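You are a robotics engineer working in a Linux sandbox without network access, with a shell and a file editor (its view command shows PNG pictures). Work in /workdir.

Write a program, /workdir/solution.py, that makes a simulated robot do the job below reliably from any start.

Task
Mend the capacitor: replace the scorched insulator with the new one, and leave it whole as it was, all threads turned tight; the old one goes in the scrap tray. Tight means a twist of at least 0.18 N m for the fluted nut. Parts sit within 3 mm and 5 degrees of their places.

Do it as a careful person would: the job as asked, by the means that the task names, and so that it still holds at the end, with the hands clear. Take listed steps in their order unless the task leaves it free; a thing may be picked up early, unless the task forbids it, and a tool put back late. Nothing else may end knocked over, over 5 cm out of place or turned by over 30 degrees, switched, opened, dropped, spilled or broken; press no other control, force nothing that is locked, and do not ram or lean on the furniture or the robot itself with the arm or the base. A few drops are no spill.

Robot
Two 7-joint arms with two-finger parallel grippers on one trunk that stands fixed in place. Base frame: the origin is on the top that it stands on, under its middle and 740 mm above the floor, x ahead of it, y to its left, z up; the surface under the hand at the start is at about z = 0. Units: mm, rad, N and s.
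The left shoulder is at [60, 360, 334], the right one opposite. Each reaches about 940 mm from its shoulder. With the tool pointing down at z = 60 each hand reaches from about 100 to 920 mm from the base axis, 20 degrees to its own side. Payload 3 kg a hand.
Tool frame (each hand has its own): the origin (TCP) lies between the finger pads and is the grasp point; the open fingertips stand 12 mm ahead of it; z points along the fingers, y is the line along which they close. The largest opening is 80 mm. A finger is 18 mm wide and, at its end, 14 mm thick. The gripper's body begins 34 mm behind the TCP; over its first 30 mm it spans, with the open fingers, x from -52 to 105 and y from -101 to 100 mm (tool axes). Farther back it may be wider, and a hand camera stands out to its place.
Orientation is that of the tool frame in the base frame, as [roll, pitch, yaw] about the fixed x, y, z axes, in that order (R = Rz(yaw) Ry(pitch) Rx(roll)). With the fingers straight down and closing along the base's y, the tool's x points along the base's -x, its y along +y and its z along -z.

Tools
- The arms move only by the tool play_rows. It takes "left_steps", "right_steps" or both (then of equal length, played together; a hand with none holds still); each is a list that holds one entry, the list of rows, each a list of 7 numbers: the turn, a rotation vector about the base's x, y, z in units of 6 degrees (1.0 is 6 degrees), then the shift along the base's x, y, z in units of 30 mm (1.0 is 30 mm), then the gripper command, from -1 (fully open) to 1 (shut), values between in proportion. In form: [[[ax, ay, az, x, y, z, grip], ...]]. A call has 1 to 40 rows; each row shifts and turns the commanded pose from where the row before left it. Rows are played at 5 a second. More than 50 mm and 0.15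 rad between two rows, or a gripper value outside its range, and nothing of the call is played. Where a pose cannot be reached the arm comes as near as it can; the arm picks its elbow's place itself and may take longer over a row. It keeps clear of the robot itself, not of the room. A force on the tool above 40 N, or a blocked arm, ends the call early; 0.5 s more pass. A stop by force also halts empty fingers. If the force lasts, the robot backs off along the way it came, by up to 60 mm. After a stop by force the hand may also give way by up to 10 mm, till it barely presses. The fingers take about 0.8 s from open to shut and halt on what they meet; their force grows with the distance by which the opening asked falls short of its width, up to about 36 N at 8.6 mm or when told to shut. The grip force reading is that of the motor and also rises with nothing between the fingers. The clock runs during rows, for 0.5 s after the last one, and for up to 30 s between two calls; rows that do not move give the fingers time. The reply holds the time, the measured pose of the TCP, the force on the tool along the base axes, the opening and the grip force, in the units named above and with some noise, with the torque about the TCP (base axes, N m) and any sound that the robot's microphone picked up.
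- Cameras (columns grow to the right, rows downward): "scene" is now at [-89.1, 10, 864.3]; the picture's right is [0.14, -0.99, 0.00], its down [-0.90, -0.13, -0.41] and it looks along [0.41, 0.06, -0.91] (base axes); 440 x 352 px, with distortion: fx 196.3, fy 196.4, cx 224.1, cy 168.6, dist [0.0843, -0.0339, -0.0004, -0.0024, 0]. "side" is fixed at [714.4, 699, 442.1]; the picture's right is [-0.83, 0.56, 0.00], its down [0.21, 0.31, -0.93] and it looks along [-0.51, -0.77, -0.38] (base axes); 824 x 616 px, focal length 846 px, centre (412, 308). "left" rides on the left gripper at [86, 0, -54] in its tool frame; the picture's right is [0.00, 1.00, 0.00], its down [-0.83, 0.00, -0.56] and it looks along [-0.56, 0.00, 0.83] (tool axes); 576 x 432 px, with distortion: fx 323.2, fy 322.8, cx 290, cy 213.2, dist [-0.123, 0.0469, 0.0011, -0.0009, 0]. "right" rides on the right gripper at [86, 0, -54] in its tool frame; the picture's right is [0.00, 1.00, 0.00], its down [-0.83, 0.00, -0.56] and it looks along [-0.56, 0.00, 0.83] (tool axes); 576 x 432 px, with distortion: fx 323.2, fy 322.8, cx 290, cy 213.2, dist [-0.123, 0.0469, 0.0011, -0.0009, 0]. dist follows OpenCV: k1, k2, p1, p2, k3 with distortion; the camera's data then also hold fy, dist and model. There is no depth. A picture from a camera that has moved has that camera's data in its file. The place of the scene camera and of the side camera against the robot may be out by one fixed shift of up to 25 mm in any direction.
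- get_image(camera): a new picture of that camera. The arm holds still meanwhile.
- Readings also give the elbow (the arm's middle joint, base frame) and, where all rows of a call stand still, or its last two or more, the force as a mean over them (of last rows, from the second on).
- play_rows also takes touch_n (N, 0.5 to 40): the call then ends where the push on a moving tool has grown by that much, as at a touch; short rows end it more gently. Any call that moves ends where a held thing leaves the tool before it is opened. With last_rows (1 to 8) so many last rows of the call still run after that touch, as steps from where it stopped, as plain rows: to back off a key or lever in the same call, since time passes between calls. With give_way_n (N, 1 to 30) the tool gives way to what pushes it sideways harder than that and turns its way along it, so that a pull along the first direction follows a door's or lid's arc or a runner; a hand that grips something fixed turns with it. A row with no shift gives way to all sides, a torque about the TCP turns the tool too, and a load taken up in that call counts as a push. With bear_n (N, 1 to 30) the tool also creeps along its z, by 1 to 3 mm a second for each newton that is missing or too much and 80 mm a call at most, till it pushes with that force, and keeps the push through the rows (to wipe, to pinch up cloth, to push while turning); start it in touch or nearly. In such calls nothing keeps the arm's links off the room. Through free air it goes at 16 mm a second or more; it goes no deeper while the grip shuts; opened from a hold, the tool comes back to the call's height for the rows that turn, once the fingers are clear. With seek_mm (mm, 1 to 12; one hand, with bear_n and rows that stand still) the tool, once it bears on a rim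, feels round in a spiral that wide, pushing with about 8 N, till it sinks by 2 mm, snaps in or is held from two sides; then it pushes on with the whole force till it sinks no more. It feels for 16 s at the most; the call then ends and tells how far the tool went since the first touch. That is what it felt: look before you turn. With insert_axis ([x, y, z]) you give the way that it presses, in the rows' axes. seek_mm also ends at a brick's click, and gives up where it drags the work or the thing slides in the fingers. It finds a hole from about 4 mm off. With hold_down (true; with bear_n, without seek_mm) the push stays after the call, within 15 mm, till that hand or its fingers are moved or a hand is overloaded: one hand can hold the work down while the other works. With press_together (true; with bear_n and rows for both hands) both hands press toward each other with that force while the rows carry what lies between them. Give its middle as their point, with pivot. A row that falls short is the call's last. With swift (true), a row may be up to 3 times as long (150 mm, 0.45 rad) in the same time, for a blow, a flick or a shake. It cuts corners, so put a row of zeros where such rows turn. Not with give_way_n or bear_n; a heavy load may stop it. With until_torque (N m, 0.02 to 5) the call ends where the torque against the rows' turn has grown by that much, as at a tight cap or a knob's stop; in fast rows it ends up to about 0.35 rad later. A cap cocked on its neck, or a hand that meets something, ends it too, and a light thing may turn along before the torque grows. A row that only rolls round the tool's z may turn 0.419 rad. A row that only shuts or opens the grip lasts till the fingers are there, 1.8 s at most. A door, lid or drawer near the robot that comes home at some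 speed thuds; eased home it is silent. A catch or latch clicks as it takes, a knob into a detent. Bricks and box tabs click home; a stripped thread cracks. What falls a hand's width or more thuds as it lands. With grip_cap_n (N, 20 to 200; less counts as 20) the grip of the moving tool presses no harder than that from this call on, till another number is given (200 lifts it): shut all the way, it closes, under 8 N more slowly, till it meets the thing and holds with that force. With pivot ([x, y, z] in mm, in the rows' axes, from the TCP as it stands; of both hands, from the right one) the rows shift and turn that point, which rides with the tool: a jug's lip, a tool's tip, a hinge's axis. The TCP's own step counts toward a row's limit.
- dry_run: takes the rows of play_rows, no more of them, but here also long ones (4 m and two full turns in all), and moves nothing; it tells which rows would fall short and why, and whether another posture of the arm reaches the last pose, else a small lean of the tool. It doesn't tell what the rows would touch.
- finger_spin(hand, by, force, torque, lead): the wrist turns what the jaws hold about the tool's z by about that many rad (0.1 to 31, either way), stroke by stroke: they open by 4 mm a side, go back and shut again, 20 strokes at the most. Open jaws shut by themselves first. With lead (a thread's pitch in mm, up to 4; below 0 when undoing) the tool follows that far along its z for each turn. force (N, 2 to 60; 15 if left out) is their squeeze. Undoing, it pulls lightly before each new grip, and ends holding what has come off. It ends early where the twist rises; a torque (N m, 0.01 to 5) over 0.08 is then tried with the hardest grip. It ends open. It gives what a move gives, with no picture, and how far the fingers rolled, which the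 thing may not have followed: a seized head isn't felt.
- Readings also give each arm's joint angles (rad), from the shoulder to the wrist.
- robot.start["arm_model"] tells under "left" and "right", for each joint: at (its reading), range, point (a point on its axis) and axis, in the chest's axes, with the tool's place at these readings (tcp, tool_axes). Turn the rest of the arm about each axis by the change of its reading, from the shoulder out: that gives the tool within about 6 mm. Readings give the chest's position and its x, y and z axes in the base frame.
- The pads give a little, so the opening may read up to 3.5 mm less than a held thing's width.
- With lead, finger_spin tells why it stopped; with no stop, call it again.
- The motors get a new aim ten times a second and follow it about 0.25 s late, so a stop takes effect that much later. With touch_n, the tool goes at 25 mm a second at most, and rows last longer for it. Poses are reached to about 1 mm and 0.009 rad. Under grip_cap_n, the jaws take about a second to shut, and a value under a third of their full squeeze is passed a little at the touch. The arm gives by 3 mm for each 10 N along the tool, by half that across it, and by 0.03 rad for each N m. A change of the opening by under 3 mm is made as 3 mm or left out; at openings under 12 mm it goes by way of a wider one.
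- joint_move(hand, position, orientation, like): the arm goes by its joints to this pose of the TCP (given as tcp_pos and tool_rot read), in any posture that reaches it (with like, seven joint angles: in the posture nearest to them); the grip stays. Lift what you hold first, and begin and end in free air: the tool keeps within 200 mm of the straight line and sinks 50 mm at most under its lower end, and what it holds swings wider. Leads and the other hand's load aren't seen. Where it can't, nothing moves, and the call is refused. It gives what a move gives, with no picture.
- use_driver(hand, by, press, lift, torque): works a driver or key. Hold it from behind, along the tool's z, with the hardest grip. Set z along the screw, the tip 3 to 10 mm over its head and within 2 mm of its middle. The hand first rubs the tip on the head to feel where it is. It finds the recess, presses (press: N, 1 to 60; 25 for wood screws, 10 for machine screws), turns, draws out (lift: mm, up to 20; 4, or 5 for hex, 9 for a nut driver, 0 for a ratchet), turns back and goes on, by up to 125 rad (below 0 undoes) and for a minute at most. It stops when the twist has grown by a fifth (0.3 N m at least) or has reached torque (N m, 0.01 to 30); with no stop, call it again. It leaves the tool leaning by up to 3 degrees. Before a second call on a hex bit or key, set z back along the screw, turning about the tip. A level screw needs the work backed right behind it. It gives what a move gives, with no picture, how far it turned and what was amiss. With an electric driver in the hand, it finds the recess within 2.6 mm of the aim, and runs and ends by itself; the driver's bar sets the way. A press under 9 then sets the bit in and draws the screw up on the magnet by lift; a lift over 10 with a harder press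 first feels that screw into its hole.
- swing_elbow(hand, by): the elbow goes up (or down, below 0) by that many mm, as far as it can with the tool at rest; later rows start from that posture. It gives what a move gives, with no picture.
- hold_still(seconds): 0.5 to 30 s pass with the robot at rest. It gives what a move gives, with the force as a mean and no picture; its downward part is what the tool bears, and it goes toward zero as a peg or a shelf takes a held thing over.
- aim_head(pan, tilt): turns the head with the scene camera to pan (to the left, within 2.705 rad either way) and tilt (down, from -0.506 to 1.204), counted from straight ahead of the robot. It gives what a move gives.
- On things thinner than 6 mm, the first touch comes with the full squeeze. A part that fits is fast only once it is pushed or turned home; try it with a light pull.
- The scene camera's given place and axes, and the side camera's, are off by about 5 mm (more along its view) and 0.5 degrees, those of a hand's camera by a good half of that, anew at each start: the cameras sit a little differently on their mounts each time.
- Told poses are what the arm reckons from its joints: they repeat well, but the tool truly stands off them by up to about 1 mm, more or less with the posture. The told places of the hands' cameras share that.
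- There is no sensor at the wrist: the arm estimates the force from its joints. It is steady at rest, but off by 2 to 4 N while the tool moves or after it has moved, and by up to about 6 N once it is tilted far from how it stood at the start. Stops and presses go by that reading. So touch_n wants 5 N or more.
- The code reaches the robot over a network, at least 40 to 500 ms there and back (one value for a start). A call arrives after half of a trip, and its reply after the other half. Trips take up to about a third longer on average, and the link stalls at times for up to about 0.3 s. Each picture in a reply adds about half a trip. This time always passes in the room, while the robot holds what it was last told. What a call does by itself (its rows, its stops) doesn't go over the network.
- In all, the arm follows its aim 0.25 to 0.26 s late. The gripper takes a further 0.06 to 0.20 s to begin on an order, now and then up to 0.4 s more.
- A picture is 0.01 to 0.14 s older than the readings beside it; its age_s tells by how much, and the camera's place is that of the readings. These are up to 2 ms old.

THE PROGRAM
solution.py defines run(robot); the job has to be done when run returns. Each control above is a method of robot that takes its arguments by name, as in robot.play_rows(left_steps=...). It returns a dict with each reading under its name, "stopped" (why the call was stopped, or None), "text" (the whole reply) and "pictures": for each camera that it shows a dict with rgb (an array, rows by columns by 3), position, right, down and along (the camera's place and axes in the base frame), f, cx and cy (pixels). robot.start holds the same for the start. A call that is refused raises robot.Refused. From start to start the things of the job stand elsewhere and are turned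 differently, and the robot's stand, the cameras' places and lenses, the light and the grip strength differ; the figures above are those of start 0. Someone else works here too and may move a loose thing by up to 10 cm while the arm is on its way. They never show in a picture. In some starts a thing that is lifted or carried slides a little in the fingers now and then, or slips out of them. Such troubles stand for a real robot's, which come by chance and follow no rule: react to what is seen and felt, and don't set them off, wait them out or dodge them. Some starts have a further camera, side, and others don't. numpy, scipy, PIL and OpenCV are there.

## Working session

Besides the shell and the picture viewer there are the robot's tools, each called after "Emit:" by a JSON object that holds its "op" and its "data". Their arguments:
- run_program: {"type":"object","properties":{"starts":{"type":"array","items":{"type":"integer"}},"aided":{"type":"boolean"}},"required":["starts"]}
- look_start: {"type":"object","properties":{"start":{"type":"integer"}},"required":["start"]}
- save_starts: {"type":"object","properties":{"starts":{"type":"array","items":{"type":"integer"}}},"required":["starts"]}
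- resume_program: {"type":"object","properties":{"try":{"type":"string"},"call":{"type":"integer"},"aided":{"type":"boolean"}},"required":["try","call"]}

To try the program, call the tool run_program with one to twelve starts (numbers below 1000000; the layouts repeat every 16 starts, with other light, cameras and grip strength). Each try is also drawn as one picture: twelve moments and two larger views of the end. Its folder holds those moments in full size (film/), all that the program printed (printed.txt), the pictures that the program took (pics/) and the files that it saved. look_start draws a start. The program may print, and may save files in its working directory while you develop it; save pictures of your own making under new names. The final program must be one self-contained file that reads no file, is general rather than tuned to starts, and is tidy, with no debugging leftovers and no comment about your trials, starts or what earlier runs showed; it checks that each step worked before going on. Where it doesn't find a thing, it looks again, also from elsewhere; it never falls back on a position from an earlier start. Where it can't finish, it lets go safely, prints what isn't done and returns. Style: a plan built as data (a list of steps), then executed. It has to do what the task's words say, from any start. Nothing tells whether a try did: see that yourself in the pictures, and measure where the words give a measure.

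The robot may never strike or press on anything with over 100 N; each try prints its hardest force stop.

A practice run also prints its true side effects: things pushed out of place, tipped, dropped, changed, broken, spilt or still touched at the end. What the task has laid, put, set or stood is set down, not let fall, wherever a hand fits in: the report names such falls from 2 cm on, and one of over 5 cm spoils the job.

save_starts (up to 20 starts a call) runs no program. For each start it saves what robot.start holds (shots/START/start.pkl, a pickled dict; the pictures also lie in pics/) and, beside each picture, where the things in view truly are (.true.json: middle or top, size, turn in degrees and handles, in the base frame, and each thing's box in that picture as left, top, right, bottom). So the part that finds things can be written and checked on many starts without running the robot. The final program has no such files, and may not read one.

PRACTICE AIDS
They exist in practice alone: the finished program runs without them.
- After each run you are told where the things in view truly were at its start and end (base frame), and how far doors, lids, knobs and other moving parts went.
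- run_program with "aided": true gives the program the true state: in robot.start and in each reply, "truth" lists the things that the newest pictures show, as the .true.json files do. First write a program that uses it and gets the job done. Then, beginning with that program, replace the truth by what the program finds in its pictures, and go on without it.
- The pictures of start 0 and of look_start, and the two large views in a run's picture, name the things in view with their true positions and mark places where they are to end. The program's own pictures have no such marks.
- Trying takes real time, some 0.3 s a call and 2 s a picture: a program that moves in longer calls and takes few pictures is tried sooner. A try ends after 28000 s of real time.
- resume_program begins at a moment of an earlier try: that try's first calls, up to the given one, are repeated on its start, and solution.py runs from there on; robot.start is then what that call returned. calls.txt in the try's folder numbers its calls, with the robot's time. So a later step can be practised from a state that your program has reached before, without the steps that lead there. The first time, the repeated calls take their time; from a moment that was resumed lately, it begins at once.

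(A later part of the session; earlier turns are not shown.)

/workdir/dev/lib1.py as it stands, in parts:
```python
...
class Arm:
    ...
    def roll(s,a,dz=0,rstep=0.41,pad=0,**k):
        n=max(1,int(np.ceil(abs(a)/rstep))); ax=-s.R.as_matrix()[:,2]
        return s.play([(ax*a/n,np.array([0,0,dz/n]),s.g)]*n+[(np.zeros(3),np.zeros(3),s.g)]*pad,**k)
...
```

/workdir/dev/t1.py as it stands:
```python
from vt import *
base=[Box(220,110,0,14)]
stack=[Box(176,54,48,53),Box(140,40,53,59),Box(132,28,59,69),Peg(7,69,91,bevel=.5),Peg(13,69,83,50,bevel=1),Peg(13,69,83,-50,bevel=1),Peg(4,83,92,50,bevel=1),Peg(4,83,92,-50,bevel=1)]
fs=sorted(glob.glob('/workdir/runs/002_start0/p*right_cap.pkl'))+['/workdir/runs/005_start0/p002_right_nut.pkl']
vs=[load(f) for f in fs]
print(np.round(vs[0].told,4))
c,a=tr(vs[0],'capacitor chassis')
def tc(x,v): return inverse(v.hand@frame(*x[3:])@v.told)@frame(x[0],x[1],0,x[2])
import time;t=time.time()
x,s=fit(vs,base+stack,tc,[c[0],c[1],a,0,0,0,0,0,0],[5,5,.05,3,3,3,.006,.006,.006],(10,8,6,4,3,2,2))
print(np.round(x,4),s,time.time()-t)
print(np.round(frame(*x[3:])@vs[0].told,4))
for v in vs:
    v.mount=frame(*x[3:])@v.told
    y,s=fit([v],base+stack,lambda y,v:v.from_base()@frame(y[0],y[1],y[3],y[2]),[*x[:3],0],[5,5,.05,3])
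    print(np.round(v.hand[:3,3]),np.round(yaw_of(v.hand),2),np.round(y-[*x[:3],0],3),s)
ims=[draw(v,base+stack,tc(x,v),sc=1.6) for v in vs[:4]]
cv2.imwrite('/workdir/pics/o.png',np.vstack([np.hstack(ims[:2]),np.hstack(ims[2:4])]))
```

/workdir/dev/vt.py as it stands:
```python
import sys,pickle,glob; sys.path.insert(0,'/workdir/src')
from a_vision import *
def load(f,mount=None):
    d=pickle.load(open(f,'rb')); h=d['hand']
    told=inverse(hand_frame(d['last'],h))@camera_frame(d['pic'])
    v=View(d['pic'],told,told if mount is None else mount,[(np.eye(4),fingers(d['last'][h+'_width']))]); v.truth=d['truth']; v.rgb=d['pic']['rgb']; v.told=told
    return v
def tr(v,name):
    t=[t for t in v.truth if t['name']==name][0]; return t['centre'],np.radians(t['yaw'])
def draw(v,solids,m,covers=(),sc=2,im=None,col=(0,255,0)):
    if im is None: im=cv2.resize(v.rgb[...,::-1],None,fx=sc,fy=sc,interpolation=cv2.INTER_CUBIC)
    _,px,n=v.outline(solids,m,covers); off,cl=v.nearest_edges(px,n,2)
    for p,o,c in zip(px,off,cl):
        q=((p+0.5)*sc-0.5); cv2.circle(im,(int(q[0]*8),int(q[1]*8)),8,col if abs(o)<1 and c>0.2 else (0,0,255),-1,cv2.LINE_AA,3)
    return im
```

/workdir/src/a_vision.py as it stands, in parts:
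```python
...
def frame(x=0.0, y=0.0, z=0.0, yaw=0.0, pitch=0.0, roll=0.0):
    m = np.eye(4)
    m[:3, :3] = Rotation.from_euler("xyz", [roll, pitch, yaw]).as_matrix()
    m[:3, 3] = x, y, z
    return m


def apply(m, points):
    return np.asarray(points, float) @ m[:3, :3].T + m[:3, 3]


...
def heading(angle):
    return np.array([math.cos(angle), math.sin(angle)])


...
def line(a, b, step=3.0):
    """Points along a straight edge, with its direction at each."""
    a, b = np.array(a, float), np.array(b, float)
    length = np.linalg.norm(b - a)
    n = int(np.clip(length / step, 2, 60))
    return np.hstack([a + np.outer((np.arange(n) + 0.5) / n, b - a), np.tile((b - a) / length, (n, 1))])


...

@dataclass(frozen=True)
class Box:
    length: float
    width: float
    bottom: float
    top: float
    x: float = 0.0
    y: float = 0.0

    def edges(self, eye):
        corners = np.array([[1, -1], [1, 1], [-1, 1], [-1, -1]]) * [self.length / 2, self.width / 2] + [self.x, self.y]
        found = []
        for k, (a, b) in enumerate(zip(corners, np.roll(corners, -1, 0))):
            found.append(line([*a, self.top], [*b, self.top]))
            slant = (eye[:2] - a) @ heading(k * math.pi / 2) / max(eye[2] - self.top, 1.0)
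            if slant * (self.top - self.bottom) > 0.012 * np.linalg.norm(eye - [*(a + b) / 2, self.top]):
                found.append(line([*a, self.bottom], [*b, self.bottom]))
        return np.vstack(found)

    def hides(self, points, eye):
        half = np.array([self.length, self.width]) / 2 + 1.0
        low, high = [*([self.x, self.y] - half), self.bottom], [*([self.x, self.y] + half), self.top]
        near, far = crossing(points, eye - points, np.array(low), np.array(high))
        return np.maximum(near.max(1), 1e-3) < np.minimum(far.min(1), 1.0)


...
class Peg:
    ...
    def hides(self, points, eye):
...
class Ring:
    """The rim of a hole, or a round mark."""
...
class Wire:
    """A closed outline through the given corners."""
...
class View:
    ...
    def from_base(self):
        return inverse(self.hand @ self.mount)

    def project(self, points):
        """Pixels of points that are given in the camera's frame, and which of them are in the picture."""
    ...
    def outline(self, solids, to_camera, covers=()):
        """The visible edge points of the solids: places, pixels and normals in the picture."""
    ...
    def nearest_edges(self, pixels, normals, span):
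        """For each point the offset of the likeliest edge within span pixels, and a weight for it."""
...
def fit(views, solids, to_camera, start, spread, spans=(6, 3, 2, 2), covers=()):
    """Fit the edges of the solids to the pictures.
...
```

View /workdir/pics/o.png

```text
The path /workdir/pics/o.png does not exist. Please provide a valid path.
```

```bash
cd /workdir/dev; python3 - <<'E'
import pickle
d=pickle.load(open('/workdir/runs/002_start0/p006_right_cap.pkl','rb')); print(d.keys()); print([k for k in d.get('last',{})])
E
sed -i "s/h=d\['hand'\]/h=d.get('hand','right')/" vt.py; python3 t1.py
```

```text
dict_keys(['pic', 'last', 'reply'])
['stopped', 'text', 'clock', 'left_tcp_pos', 'left_tool_rot', 'left_ft_force', 'left_torque', 'left_width', 'left_finger_force', 'left_joint angles', 'left_elbow', 'right_tcp_pos', 'right_tool_rot', 'right_ft_force', 'right_torque', 'right_width', 'right_finger_force', 'right_joint angles', 'right_elbow', "right joints allow a turn about the tool's z of", 'chest position', 'chest axes', 'head pan, tilt', 'truth']Traceback (most recent call last):
  File "/workdir/dev/t1.py", line 5, in <module>
    vs=[load(f) for f in fs]
        ~~~~^^^
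  File "/workdir/dev/vt.py", line 6, in load
    v=View(d['pic'],told,told if mount is None else mount,[(np.eye(4),fingers(d['last'][h+'_width']))]); v.truth=d['truth']; v.rgb=d['pic']['rgb']; v.told=told
                                                                                                                 ~^^^^^^^^^
KeyError: 'truth'
```

```bash
cd /workdir/dev; sed -i "s/v.truth=d\['truth'\]/v.truth=d.get('truth') or d['last']['truth']/" vt.py; python3 t1.py
```

```text
[[-1.00000e-03  8.26300e-01  5.63300e-01 -8.53031e+01]
 [ 1.00000e+00 -2.00000e-04  2.10000e-03 -4.07800e-01]
 [ 1.90000e-03  5.63300e-01 -8.26300e-01  5.32994e+01]
 [ 0.00000e+00  0.00000e+00  0.00000e+00  1.00000e+00]]
[ 3.031989e+02  1.578073e+02 -1.075500e+00 -5.281200e+00  2.710000e-01
  7.317100e+00 -5.300000e-03 -1.700000e-03  9.000000e-04] 0.7885278188084688 0.42940616607666016
[[ 4.30000e-03  8.25300e-01  5.64700e-01 -9.06750e+01]
 [ 1.00000e+00 -5.10000e-03 -1.00000e-04  2.68200e-01]
 [ 2.80000e-03  5.64700e-01 -8.25300e-01  6.04726e+01]
 [ 0.00000e+00  0.00000e+00  0.00000e+00  1.00000e+00]]
[250. 100. 250.] 0.01 [ 0.34   0.266  0.003 -0.296] 0.7654320987654321
[302. 158. 160.] 0.5 [-0.292 -0.109 -0.001  0.184] 0.7649700598802395
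[302. 158. 115.] 0.51 [ 0.045 -0.096  0.001  0.25 ] 0.7436260623229461
[301. 159. 161.] 2.08 [ 0.035  0.159 -0.    -0.718] 0.8295281582952816
[302. 157. 115.] 2.08 [-0.109  0.055  0.    -0.373] 0.8560830860534124
[326. 113. 161.] -0.3 [-0.02   0.055 -0.002 -0.076] 0.8163934426229508
```

View /workdir/pics/o.png

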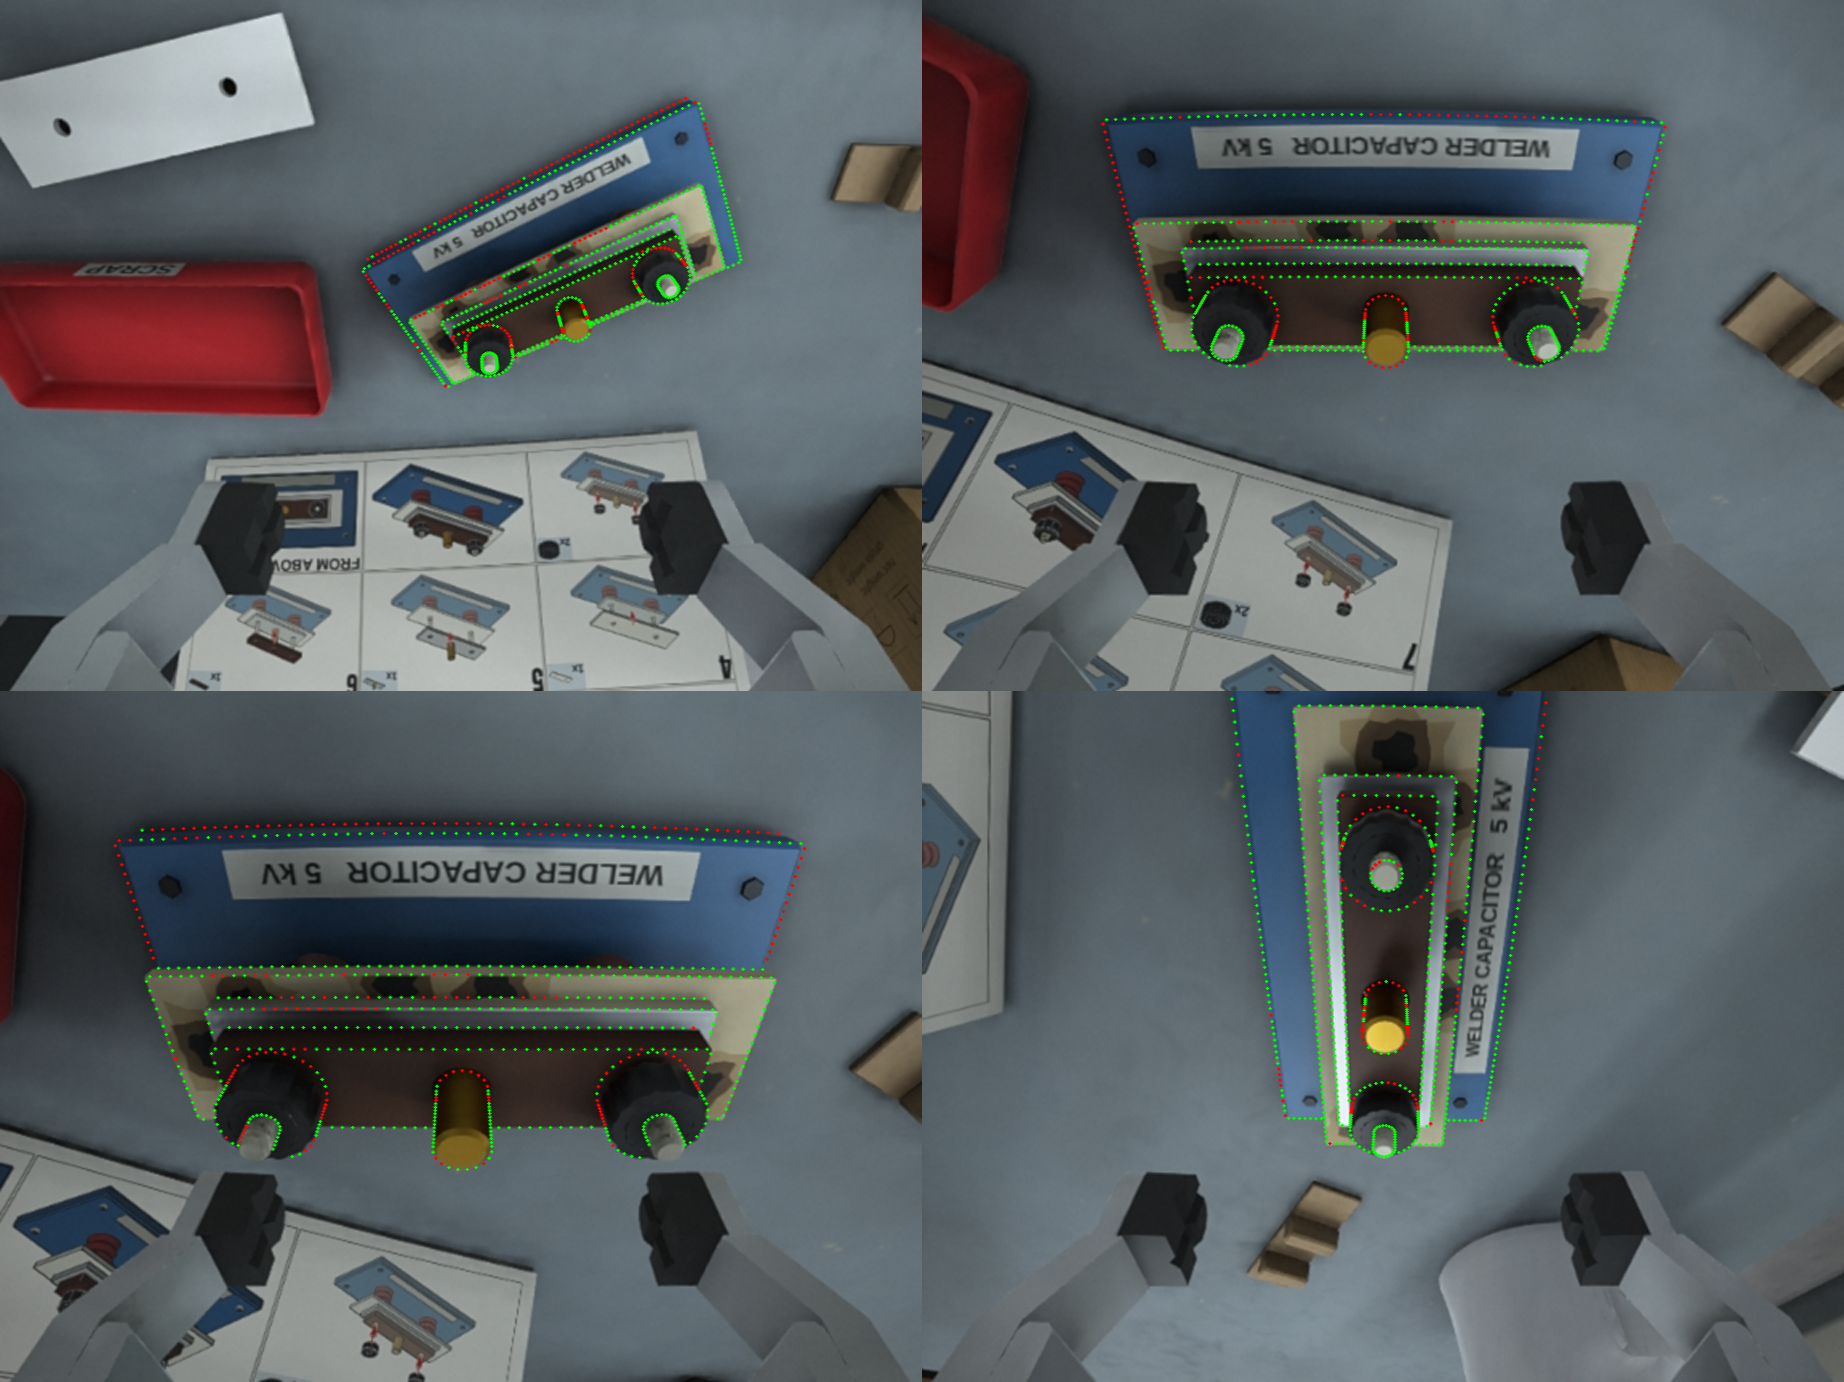

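```bash
cd /workdir/dev; cat > t2.py <<'E'
from vt import *
import dataclasses
mount=frame(-5.28,0.27,7.32,-0.0053,-0.0017,0.0009)
def L(f):
    v=load(f); v.mount=mount@v.told; return v
def crop(f,box,sc=4):
    v=load(f); x0,y0,x1,y1=box
    im=v.rgb[y0:y1,x0:x1,::-1]; im=np.clip((im/255.)**0.7*280,0,255).astype(np.uint8)
    return cv2.resize(im,None,fx=sc,fy=sc,interpolation=cv2.INTER_CUBIC)
R='/workdir/runs/'
ims=[crop(R+'005_start0/p003_right_atnut.pkl',(215,250,375,400)),crop(R+'005_start0/p005_right_held.pkl',(215,220,375,370)),crop(R+'005_start0/p014_right_at.pkl',(215,170,375,320)),
crop(R+'005_start0/p008_right_atnut.pkl',(220,20,380,170)),crop(R+'007_start0/p014_right_above.pkl',(180,90,340,240)),crop(R+'005_start0/p006_right_parked.pkl',(210,140,370,290))]
cv2.imwrite('/workdir/pics/o.png',np.vstack([np.hstack(ims[:3]),np.hstack(ims[3:])]))
E
python3 t2.py
```

```text
(no output)
```

View /workdir/pics/o.png

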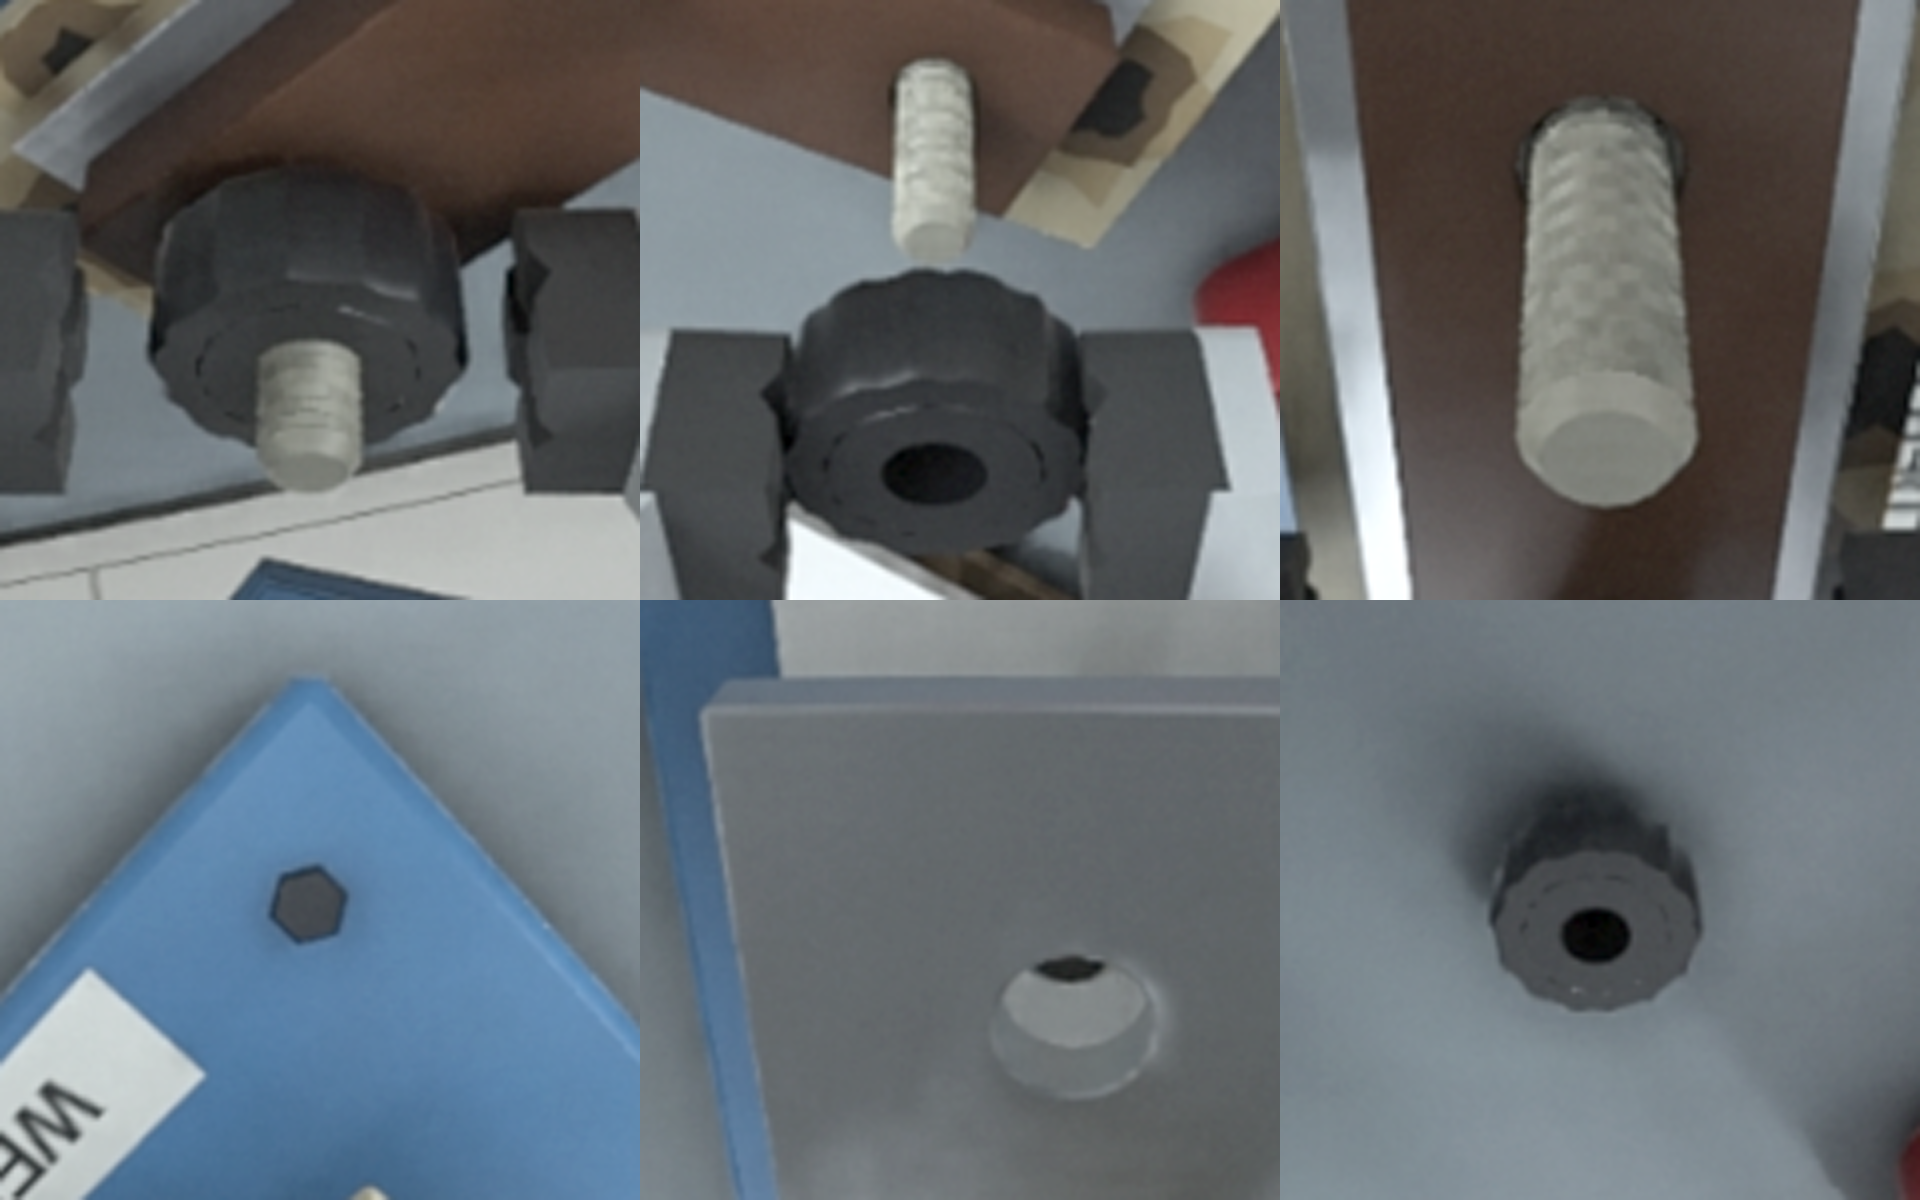

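```bash
cd /workdir; python3 - <<'E'
s=open('src/a_vision.py').read()
old=s[s.index("@dataclass(frozen=True)\nclass Box"):s.index("    def hides(self, points, eye):\n        half = np.array([self.length")]
new='''@dataclass(frozen=True)
class Box:
    length: float
    width: float
    bottom: float
    top: float
    x: float = 0.0
    y: float = 0.0
    bevel: float = 0.0

    def edges(self, eye):
        corners = np.array([[1, -1], [1, 1], [-1, 1], [-1, -1]]) * [self.length / 2, self.width / 2] + [self.x, self.y]
        found = []
        for k, (a, b) in enumerate(zip(corners, np.roll(corners, -1, 0))):
            out = heading(k * math.pi / 2)
            slant = (eye[:2] - a) @ out / max(eye[2] - self.top, 1.0)
            levels = [(self.bevel, self.top) if slant < -1 else (0.0, self.top - self.bevel)]
            if slant * (self.top - self.bottom) > 0.012 * np.linalg.norm(eye - [*(a + b) / 2, self.top]):
                levels.append((0.0, self.bottom + self.bevel))
            found += [line([*a - inset * out, z], [*b - inset * out, z]) for inset, z in levels]
        return np.vstack(found)

'''
s=s.replace(old,new)
open('src/a_vision.py','w').write(s)
E
cd dev; cat > t3.py <<'E'
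from vt import *
from scipy.spatial import cKDTree
R='/workdir/runs/'
mount=frame(-5.28,0.27,7.32,-0.0053,-0.0017,0.0009)
names=dict(bb=2.5,bx=98,by=43,br=3.6,bz=16,sr=4,st=92,sb=1,pr=7,pt=91,pb=.7,nr=12.5,nb=.5,ib=.3,tb=.3,rb=.3,sx=50,h1=5,h2=8)
def model(d,state):
    m=[Box(220,110,0,14,bevel=d['bb'])]+[Ring(d['br'],d['bz'],a*d['bx'],b*d['by']) for a in(-1,1) for b in(-1,1)]
    top=48
    m.append(Box(140,40,42,48,bevel=d['tb']))
    if 'i' in state: m.append(Box(176,54,48,53,bevel=d['ib'])); top=53
    if 'p' in state: m.append(Box(140,40,53,59,bevel=d['tb'])); top=59
    if 'b' in state: m.append(Box(132,28,59,69,bevel=d['rb'])); top=69
    if 'p' in state: m.append(Peg(d['pr'],top,d['pt'],bevel=d['pb']))
    for c,s in(('+',1),('-',-1)):
        if c in state: m.append(Peg(d['nr'],69,83,s*d['sx'],bevel=d['nb']))
        m.append(Peg(d['sr'],83 if c in state else top,d['st'],s*d['sx'],bevel=d['sb']))
    return m
D=[(f,'ipb+-') for f in sorted(glob.glob(R+'002_start0/p*right_cap.pkl'))]+[(R+'005_start0/'+f+'.pkl',s) for f,s in[('p002_right_nut','ipb+-'),('p003_right_atnut','ipb+-'),('p007_right_nut','ipb-'),('p008_right_atnut','ipb-'),('p012_right_over','ipb'),('p013_right_over','ipb'),('p014_right_at','ipb'),('p021_right_over','ip'),('p022_right_over','ip'),('p030_right_over','i'),('p031_right_over','i')]]+[(R+'007_start0/'+f+'.pkl',s) for f,s in[('p001_right_bare',''),('p002_right_bare',''),('p009_right_placed','i'),('p016_right_placed','ip'),('p023_right_placed','ipb')]]
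vs=[load(f) for f,_ in D]
for v in vs: v.mount=mount@v.told
X=[[302.8,158,0,-1.07] for v in vs]
d=dict(names)
for it in range(4):
    A=[];b=[];W=[]
    for k,(v,(f,st)) in enumerate(zip(vs,D)):
        X[k],s=fit([v],model(d,st),lambda y,v:v.from_base()@frame(*y),X[k],[3,3,2,.03],(6,4,2,2) if it==0 else (2,2))
        if it==3: print(f[-28:],st,np.round(X[k],3),round(s,2),np.round(v.hand[:3,3]),tr(v,'capacitor chassis')[0])
        m=v.from_base()@frame(*X[k]); P,px,n=v.outline(model(d,st),m); off,cl=v.nearest_edges(px,n,3)
        J=[]
        for key in d:
            e=dict(d); e[key]+=0.05; P2,px2,_=v.outline(model(e,st),m); dist,i=cKDTree(P2).query(P)
            J.append(((px2[i]-px)*n).sum(1)/0.05*(dist<0.2))
        A.append(np.array(J).T); b.append(off); W.append(cl/(1+(off/1.0)**2))
    A=np.vstack(A);b=np.concatenate(b);W=np.concatenate(W)
    dx=np.linalg.solve((A.T*W)@A+1*np.eye(len(d)),(A.T*W)@b)
    for key,q in zip(d,dx): d[key]+=q
    print({k:round(float(q),2) for k,q in d.items()})
E
python3 t3.py
```

```text
{'bb': 2.24, 'bx': 97.49, 'by': 42.66, 'br': 3.14, 'bz': 15.92, 'sr': 3.96, 'st': 91.86, 'sb': 1.14, 'pr': 6.92, 'pt': 90.85, 'pb': 0.85, 'nr': 12.5, 'nb': 0.72, 'ib': 0.14, 'tb': 0.47, 'rb': 0.34, 'sx': 50.06, 'h1': 5.0, 'h2': 8.0}
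{'bb': 2.08, 'bx': 96.78, 'by': 41.94, 'br': 2.77, 'bz': 15.57, 'sr': 3.95, 'st': 91.81, 'sb': 1.18, 'pr': 6.9, 'pt': 90.78, 'pb': 0.92, 'nr': 12.51, 'nb': 0.79, 'ib': 0.07, 'tb': 0.52, 'rb': 0.34, 'sx': 50.09, 'h1': 5.0, 'h2': 8.0}
{'bb': 1.96, 'bx': 95.9, 'by': 41.13, 'br': 2.85, 'bz': 15.71, 'sr': 3.95, 'st': 91.8, 'sb': 1.18, 'pr': 6.89, 'pt': 90.76, 'pb': 0.95, 'nr': 12.52, 'nb': 0.82, 'ib': 0.02, 'tb': 0.53, 'rb': 0.33, 'sx': 50.12, 'h1': 5.0, 'h2': 8.0}
02_start0/p006_right_cap.pkl ipb+- [ 3.03502e+02  1.58081e+02  8.90000e-02 -1.07500e+00] 0.81 [250. 100. 250.] [302.0, 158.0, 46.0]
02_start0/p007_right_cap.pkl ipb+- [ 3.03033e+02  1.57759e+02  1.10000e-01 -1.07600e+00] 0.81 [302. 158. 160.] [302.0, 158.0, 46.0]
02_start0/p008_right_cap.pkl ipb+- [ 3.03299e+02  1.57741e+02  2.29000e-01 -1.07600e+00] 0.8 [302. 158. 115.] [302.0, 158.0, 46.0]
02_start0/p010_right_cap.pkl ipb+- [ 3.03233e+02  1.57957e+02  2.76000e-01 -1.07500e+00] 0.86 [301. 159. 161.] [302.0, 158.0, 46.0]
02_start0/p011_right_cap.pkl ipb+- [303.106 157.808   0.515  -1.075] 0.87 [302. 157. 115.] [302.0, 158.0, 46.0]
05_start0/p002_right_nut.pkl ipb+- [303.127 157.939   0.382  -1.076] 0.86 [326. 113. 161.] [302.0, 158.0, 46.0]
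_start0/p003_right_atnut.pkl ipb+- [302.509 158.004   0.571  -1.076] 0.8 [326. 113.  83.] [302.0, 158.0, 46.0]
05_start0/p007_right_nut.pkl ipb- [302.005 156.91    0.901  -1.083] 0.8 [278. 201. 159.] [302.0, 158.0, 46.0]
_start0/p008_right_atnut.pkl ipb- [301.524 157.097   1.247  -1.083] 0.77 [278. 201.  82.] [302.0, 158.0, 46.0]
5_start0/p012_right_over.pkl ipb [302.654 157.178   0.418  -1.082] 0.88 [303. 158. 159.] [301.0, 158.0, 46.0]
5_start0/p013_right_over.pkl ipb [302.746 156.797   0.443  -1.082] 0.92 [303. 157. 110.] [301.0, 158.0, 46.0]
005_start0/p014_right_at.pkl ipb [302.929 156.872   0.347  -1.082] 0.88 [303. 157.  71.] [301.0, 158.0, 46.0]
5_start0/p021_right_over.pkl ip [302.622 157.205   0.584  -1.082] 0.91 [302. 158. 160.] [301.0, 158.0, 46.0]
5_start0/p022_right_over.pkl ip [302.975 157.002   0.555  -1.082] 0.93 [302. 158. 110.] [301.0, 158.0, 46.0]
5_start0/p030_right_over.pkl i [302.625 157.278   0.546  -1.081] 0.87 [302. 158. 160.] [301.0, 158.0, 46.0]
5_start0/p031_right_over.pkl i [302.657 156.988   0.583  -1.082] 0.9 [302. 158. 110.] [301.0, 158.0, 46.0]
7_start0/p001_right_bare.pkl  [302.68  156.94    0.719  -1.083] 0.93 [302. 158. 160.] [301.0, 158.0, 46.0]
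7_start0/p002_right_bare.pkl  [302.725 156.836   0.432  -1.083] 0.92 [301. 157. 115.] [301.0, 158.0, 46.0]
start0/p009_right_placed.pkl i [302.566 157.368   0.922  -1.082] 0.81 [301. 157. 115.] [301.0, 158.0, 46.0]
start0/p016_right_placed.pkl ip [ 3.02827e+02  1.57360e+02  9.20000e-02 -1.08500e+00] 0.74 [302. 157. 115.] [301.0, 158.0, 46.0]
start0/p023_right_placed.pkl ipb [303.079 156.552   0.808  -1.083] 0.77 [301. 157. 114.] [301.0, 158.0, 46.0]
{'bb': 1.91, 'bx': 95.38, 'by': 40.69, 'br': 3.03, 'bz': 16.04, 'sr': 3.95, 'st': 91.8, 'sb': 1.18, 'pr': 6.89, 'pt': 90.74, 'pb': 0.97, 'nr': 12.51, 'nb': 0.8, 'ib': -0.0, 'tb': 0.54, 'rb': 0.32, 'sx': 50.15, 'h1': 5.0, 'h2': 8.0}
```

```bash
cd /workdir/dev; cat > t4.py <<'E'
from vt import *
R='/workdir/runs/'
def col(v,p):
    px,ok=v.project(apply(v.from_base(),[p])); 
    return v.log[int(round(px[0,1])),int(round(px[0,0]))] if ok[0] else np.full(3,np.nan)
for s in(10,8,6,15,11,2):
    v=load(glob.glob(R+f'010_start{s}/p003*')[0]); out=[]
    v1=load(glob.glob(R+f'010_start{s}/p001*')[0])
    def P(vv,name,p):
        c,a=tr(vv,name); return apply(frame(c[0],c[1],0,a),p)
    t=col(v,P(v,'scrap tray',[0,90,0]))
    print(s,'table',np.round(t,2),*[(n,np.round(col(vv,P(vv,name,p))-t,2)) for n,vv,name,p in[('blue',v1,'capacitor chassis',[100,0,14]),('red',v,'scrap tray',[0,0,4]),('white',v,'new insulator',[0,0,27])]])
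ims=[]
for f in sorted(glob.glob(R+'002_start0/p00[1-5]*'))[:2]+[glob.glob(R+'010_start8/p002*')[0],glob.glob(R+'010_start6/p001*')[0]]:
    v=load(f); c,a=tr(v,'leaflet')
    if '002_start0' in f: v.mount=frame(-5.28,0.27,7.32,-0.0053,-0.0017,0.0009)@v.told
    w=[Wire(((-210,-96,0),(210,-96,0),(210,96,265),(-210,96,265))),Wire(((-210,-96,0),(210,-96,0),(210,96,0),(-210,96,0)))]
    ims.append(draw(v,w,v.from_base()@frame(c[0],c[1],0,a),sc=1.5))
cv2.imwrite('/workdir/pics/o.png',np.vstack([np.hstack(ims[:2]),np.hstack(ims[2:4])]))
E
python3 t4.py
```

```text
10 table [4.63 4.67 4.7 ] ('blue', array([-0.47, -0.14,  0.16], dtype=float32)) ('red', array([ 0.34, -0.75, -0.66], dtype=float32)) ('white', array([0.55, 0.56, 0.56], dtype=float32))Traceback (most recent call last):
  File "/workdir/dev/t4.py", line 11, in <module>
    t=col(v,P(v,'scrap tray',[0,90,0]))
            ~^^^^^^^^^^^^^^^^^^^^^^^^^
  File "/workdir/dev/t4.py", line 10, in P
    c,a=tr(vv,name); return apply(frame(c[0],c[1],0,a),p)
        ~~^^^^^^^^^
  File "/workdir/dev/vt.py", line 9, in tr
    t=[t for t in v.truth if t['name']==name][0]; return t['centre'],np.radians(t['yaw'])
      ~~~~~~~~~~~~~~~~~~~~~~~~~~~~~~~~~~~~~~~^^^
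IndexError: list index out of range
```

View /workdir/pics/o.png

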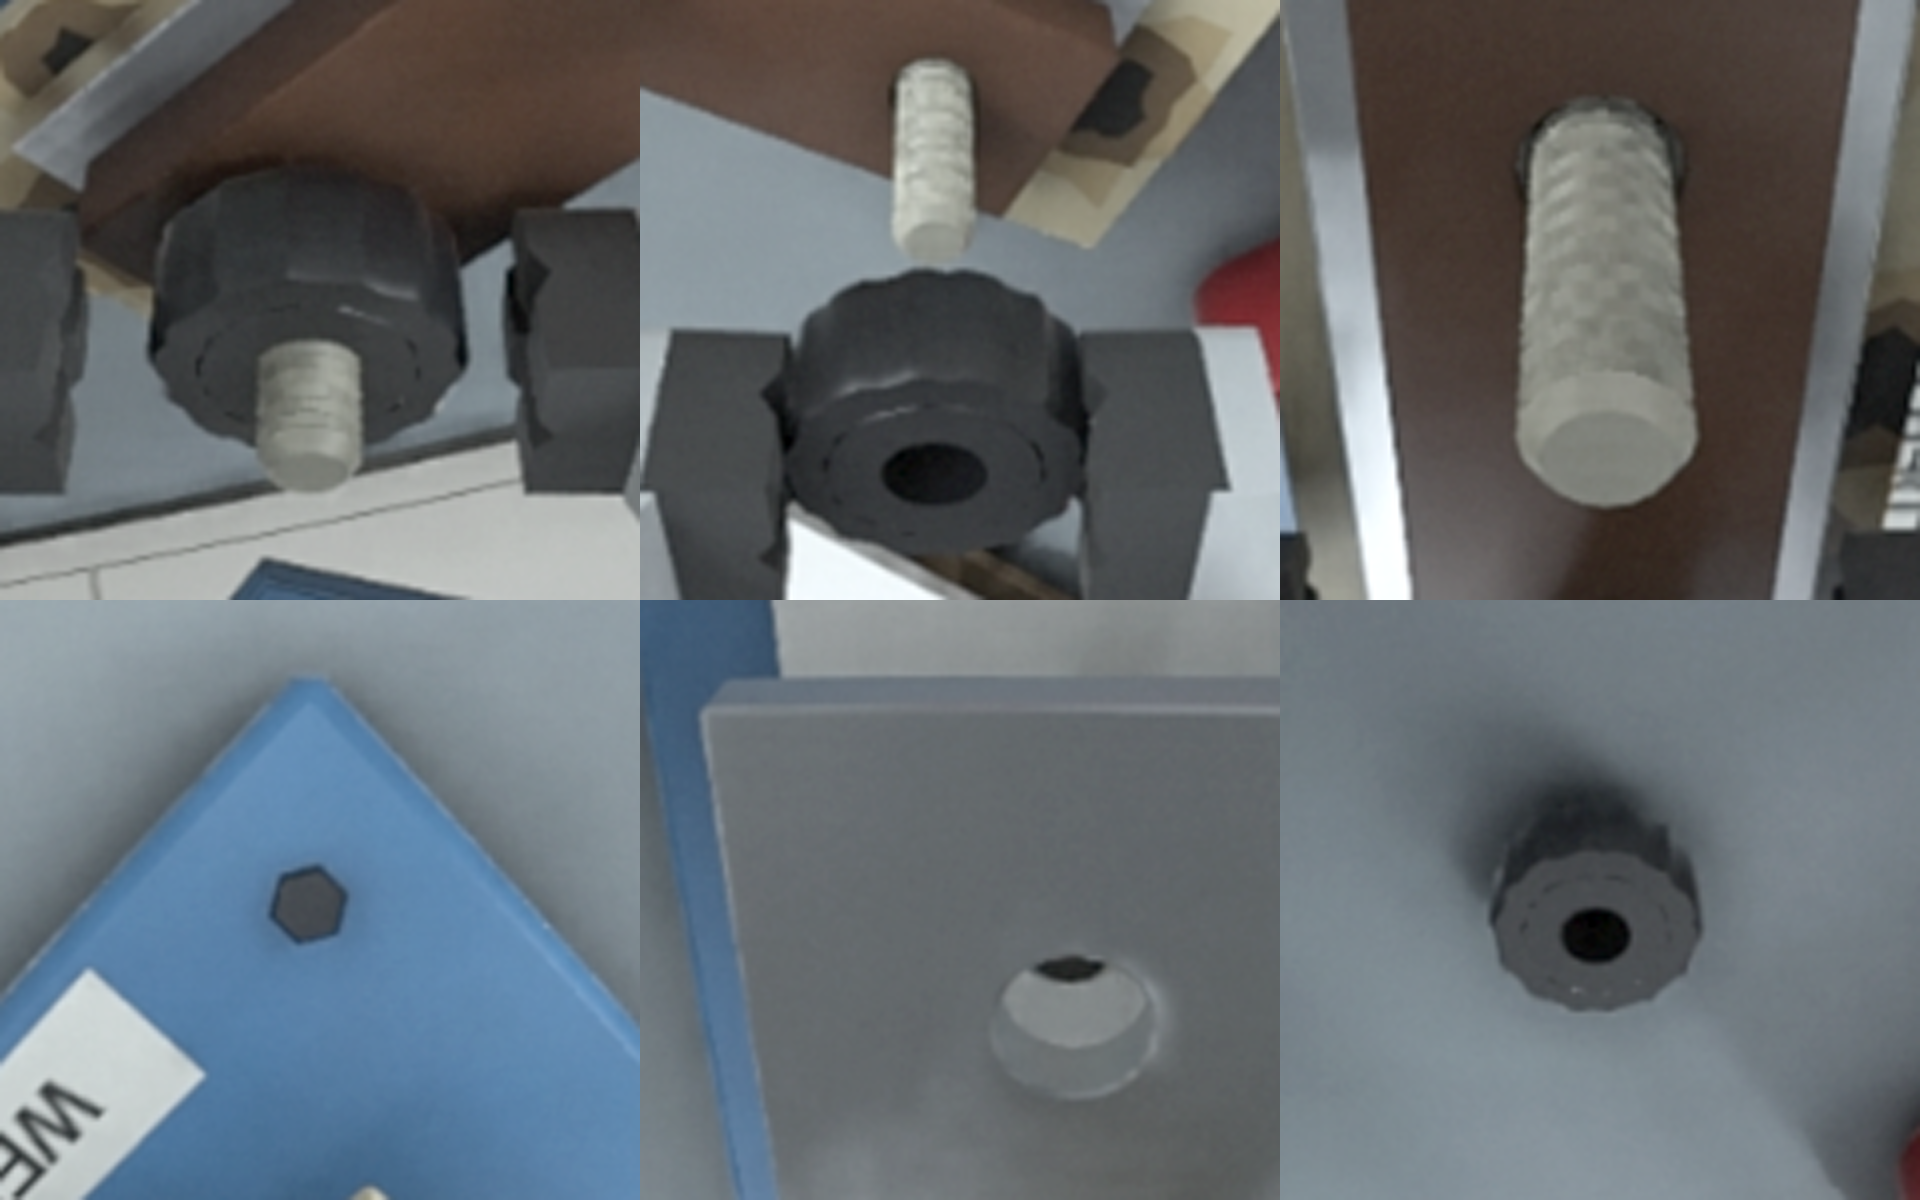

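```bash
cd /workdir/dev; cat >> vt.py <<'E'
import json
def layout(s):
    T={}
    for f in sorted(glob.glob(f'/workdir/shots/{s%16}/pics/*.true.json')):
        for t in json.load(open(f))['things']: T.setdefault(t['name'],t)
    if 'scrap tray' not in T: T['scrap tray']=dict(T['scrap'],centre=T['scrap']['top'],name='scrap tray')
    return list(T.values())
E
sed -i "s/^    v1=load(\(.*\))$/    v1=load(\1); v.truth=v1.truth=layout(s)/; s/    v=load(f); c,a=tr(v,'leaflet')/    v=load(f); v.truth=layout(int(re.search(r'start(\\\\d+)',f).group(1))); c,a=tr(v,'leaflet')/" t4.py; rm -f ../pics/o.png; python3 t4.py | sed 's/array//g; s/, dtype=float32//g'
```

```text
10 table [4.63 4.67 4.7 ] ('blue', ([-0.47, -0.14,  0.16])) ('red', ([ 0.34, -0.75, -0.66])) ('white', ([0.55, 0.56, 0.56]))
8 table [4.58 4.67 4.78] ('blue', ([-0.58, -0.3 , -0.05])) ('red', ([ 0.45, -0.79, -0.76])) ('white', ([0.63, 0.58, 0.53]))
6 table [4.44 4.53 4.58] ('blue', ([-0.42, -0.13,  0.13])) ('red', ([ 0.5 , -0.68, -0.67])) ('white', ([0.91, 0.86, 0.81]))
15 table [4.48 4.61 4.7 ] ('blue', ([-0.39, -0.16,  0.05])) ('red', ([ 0.58, -0.59, -0.58])) ('white', ([0.74, 0.69, 0.63]))
11 table [4.54 4.62 4.69] ('blue', ([-0.41, -0.14,  0.09])) ('red', ([ 0.61, -0.54, -0.52])) ('white', ([0.71, 0.66, 0.61]))
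2 table [4.39 4.5  4.56] ('blue', ([-0.29, -0.03,  0.24])) ('red', ([ 0.63, -0.54, -0.51])) ('white', ([0.73, 0.68, 0.63]))
```

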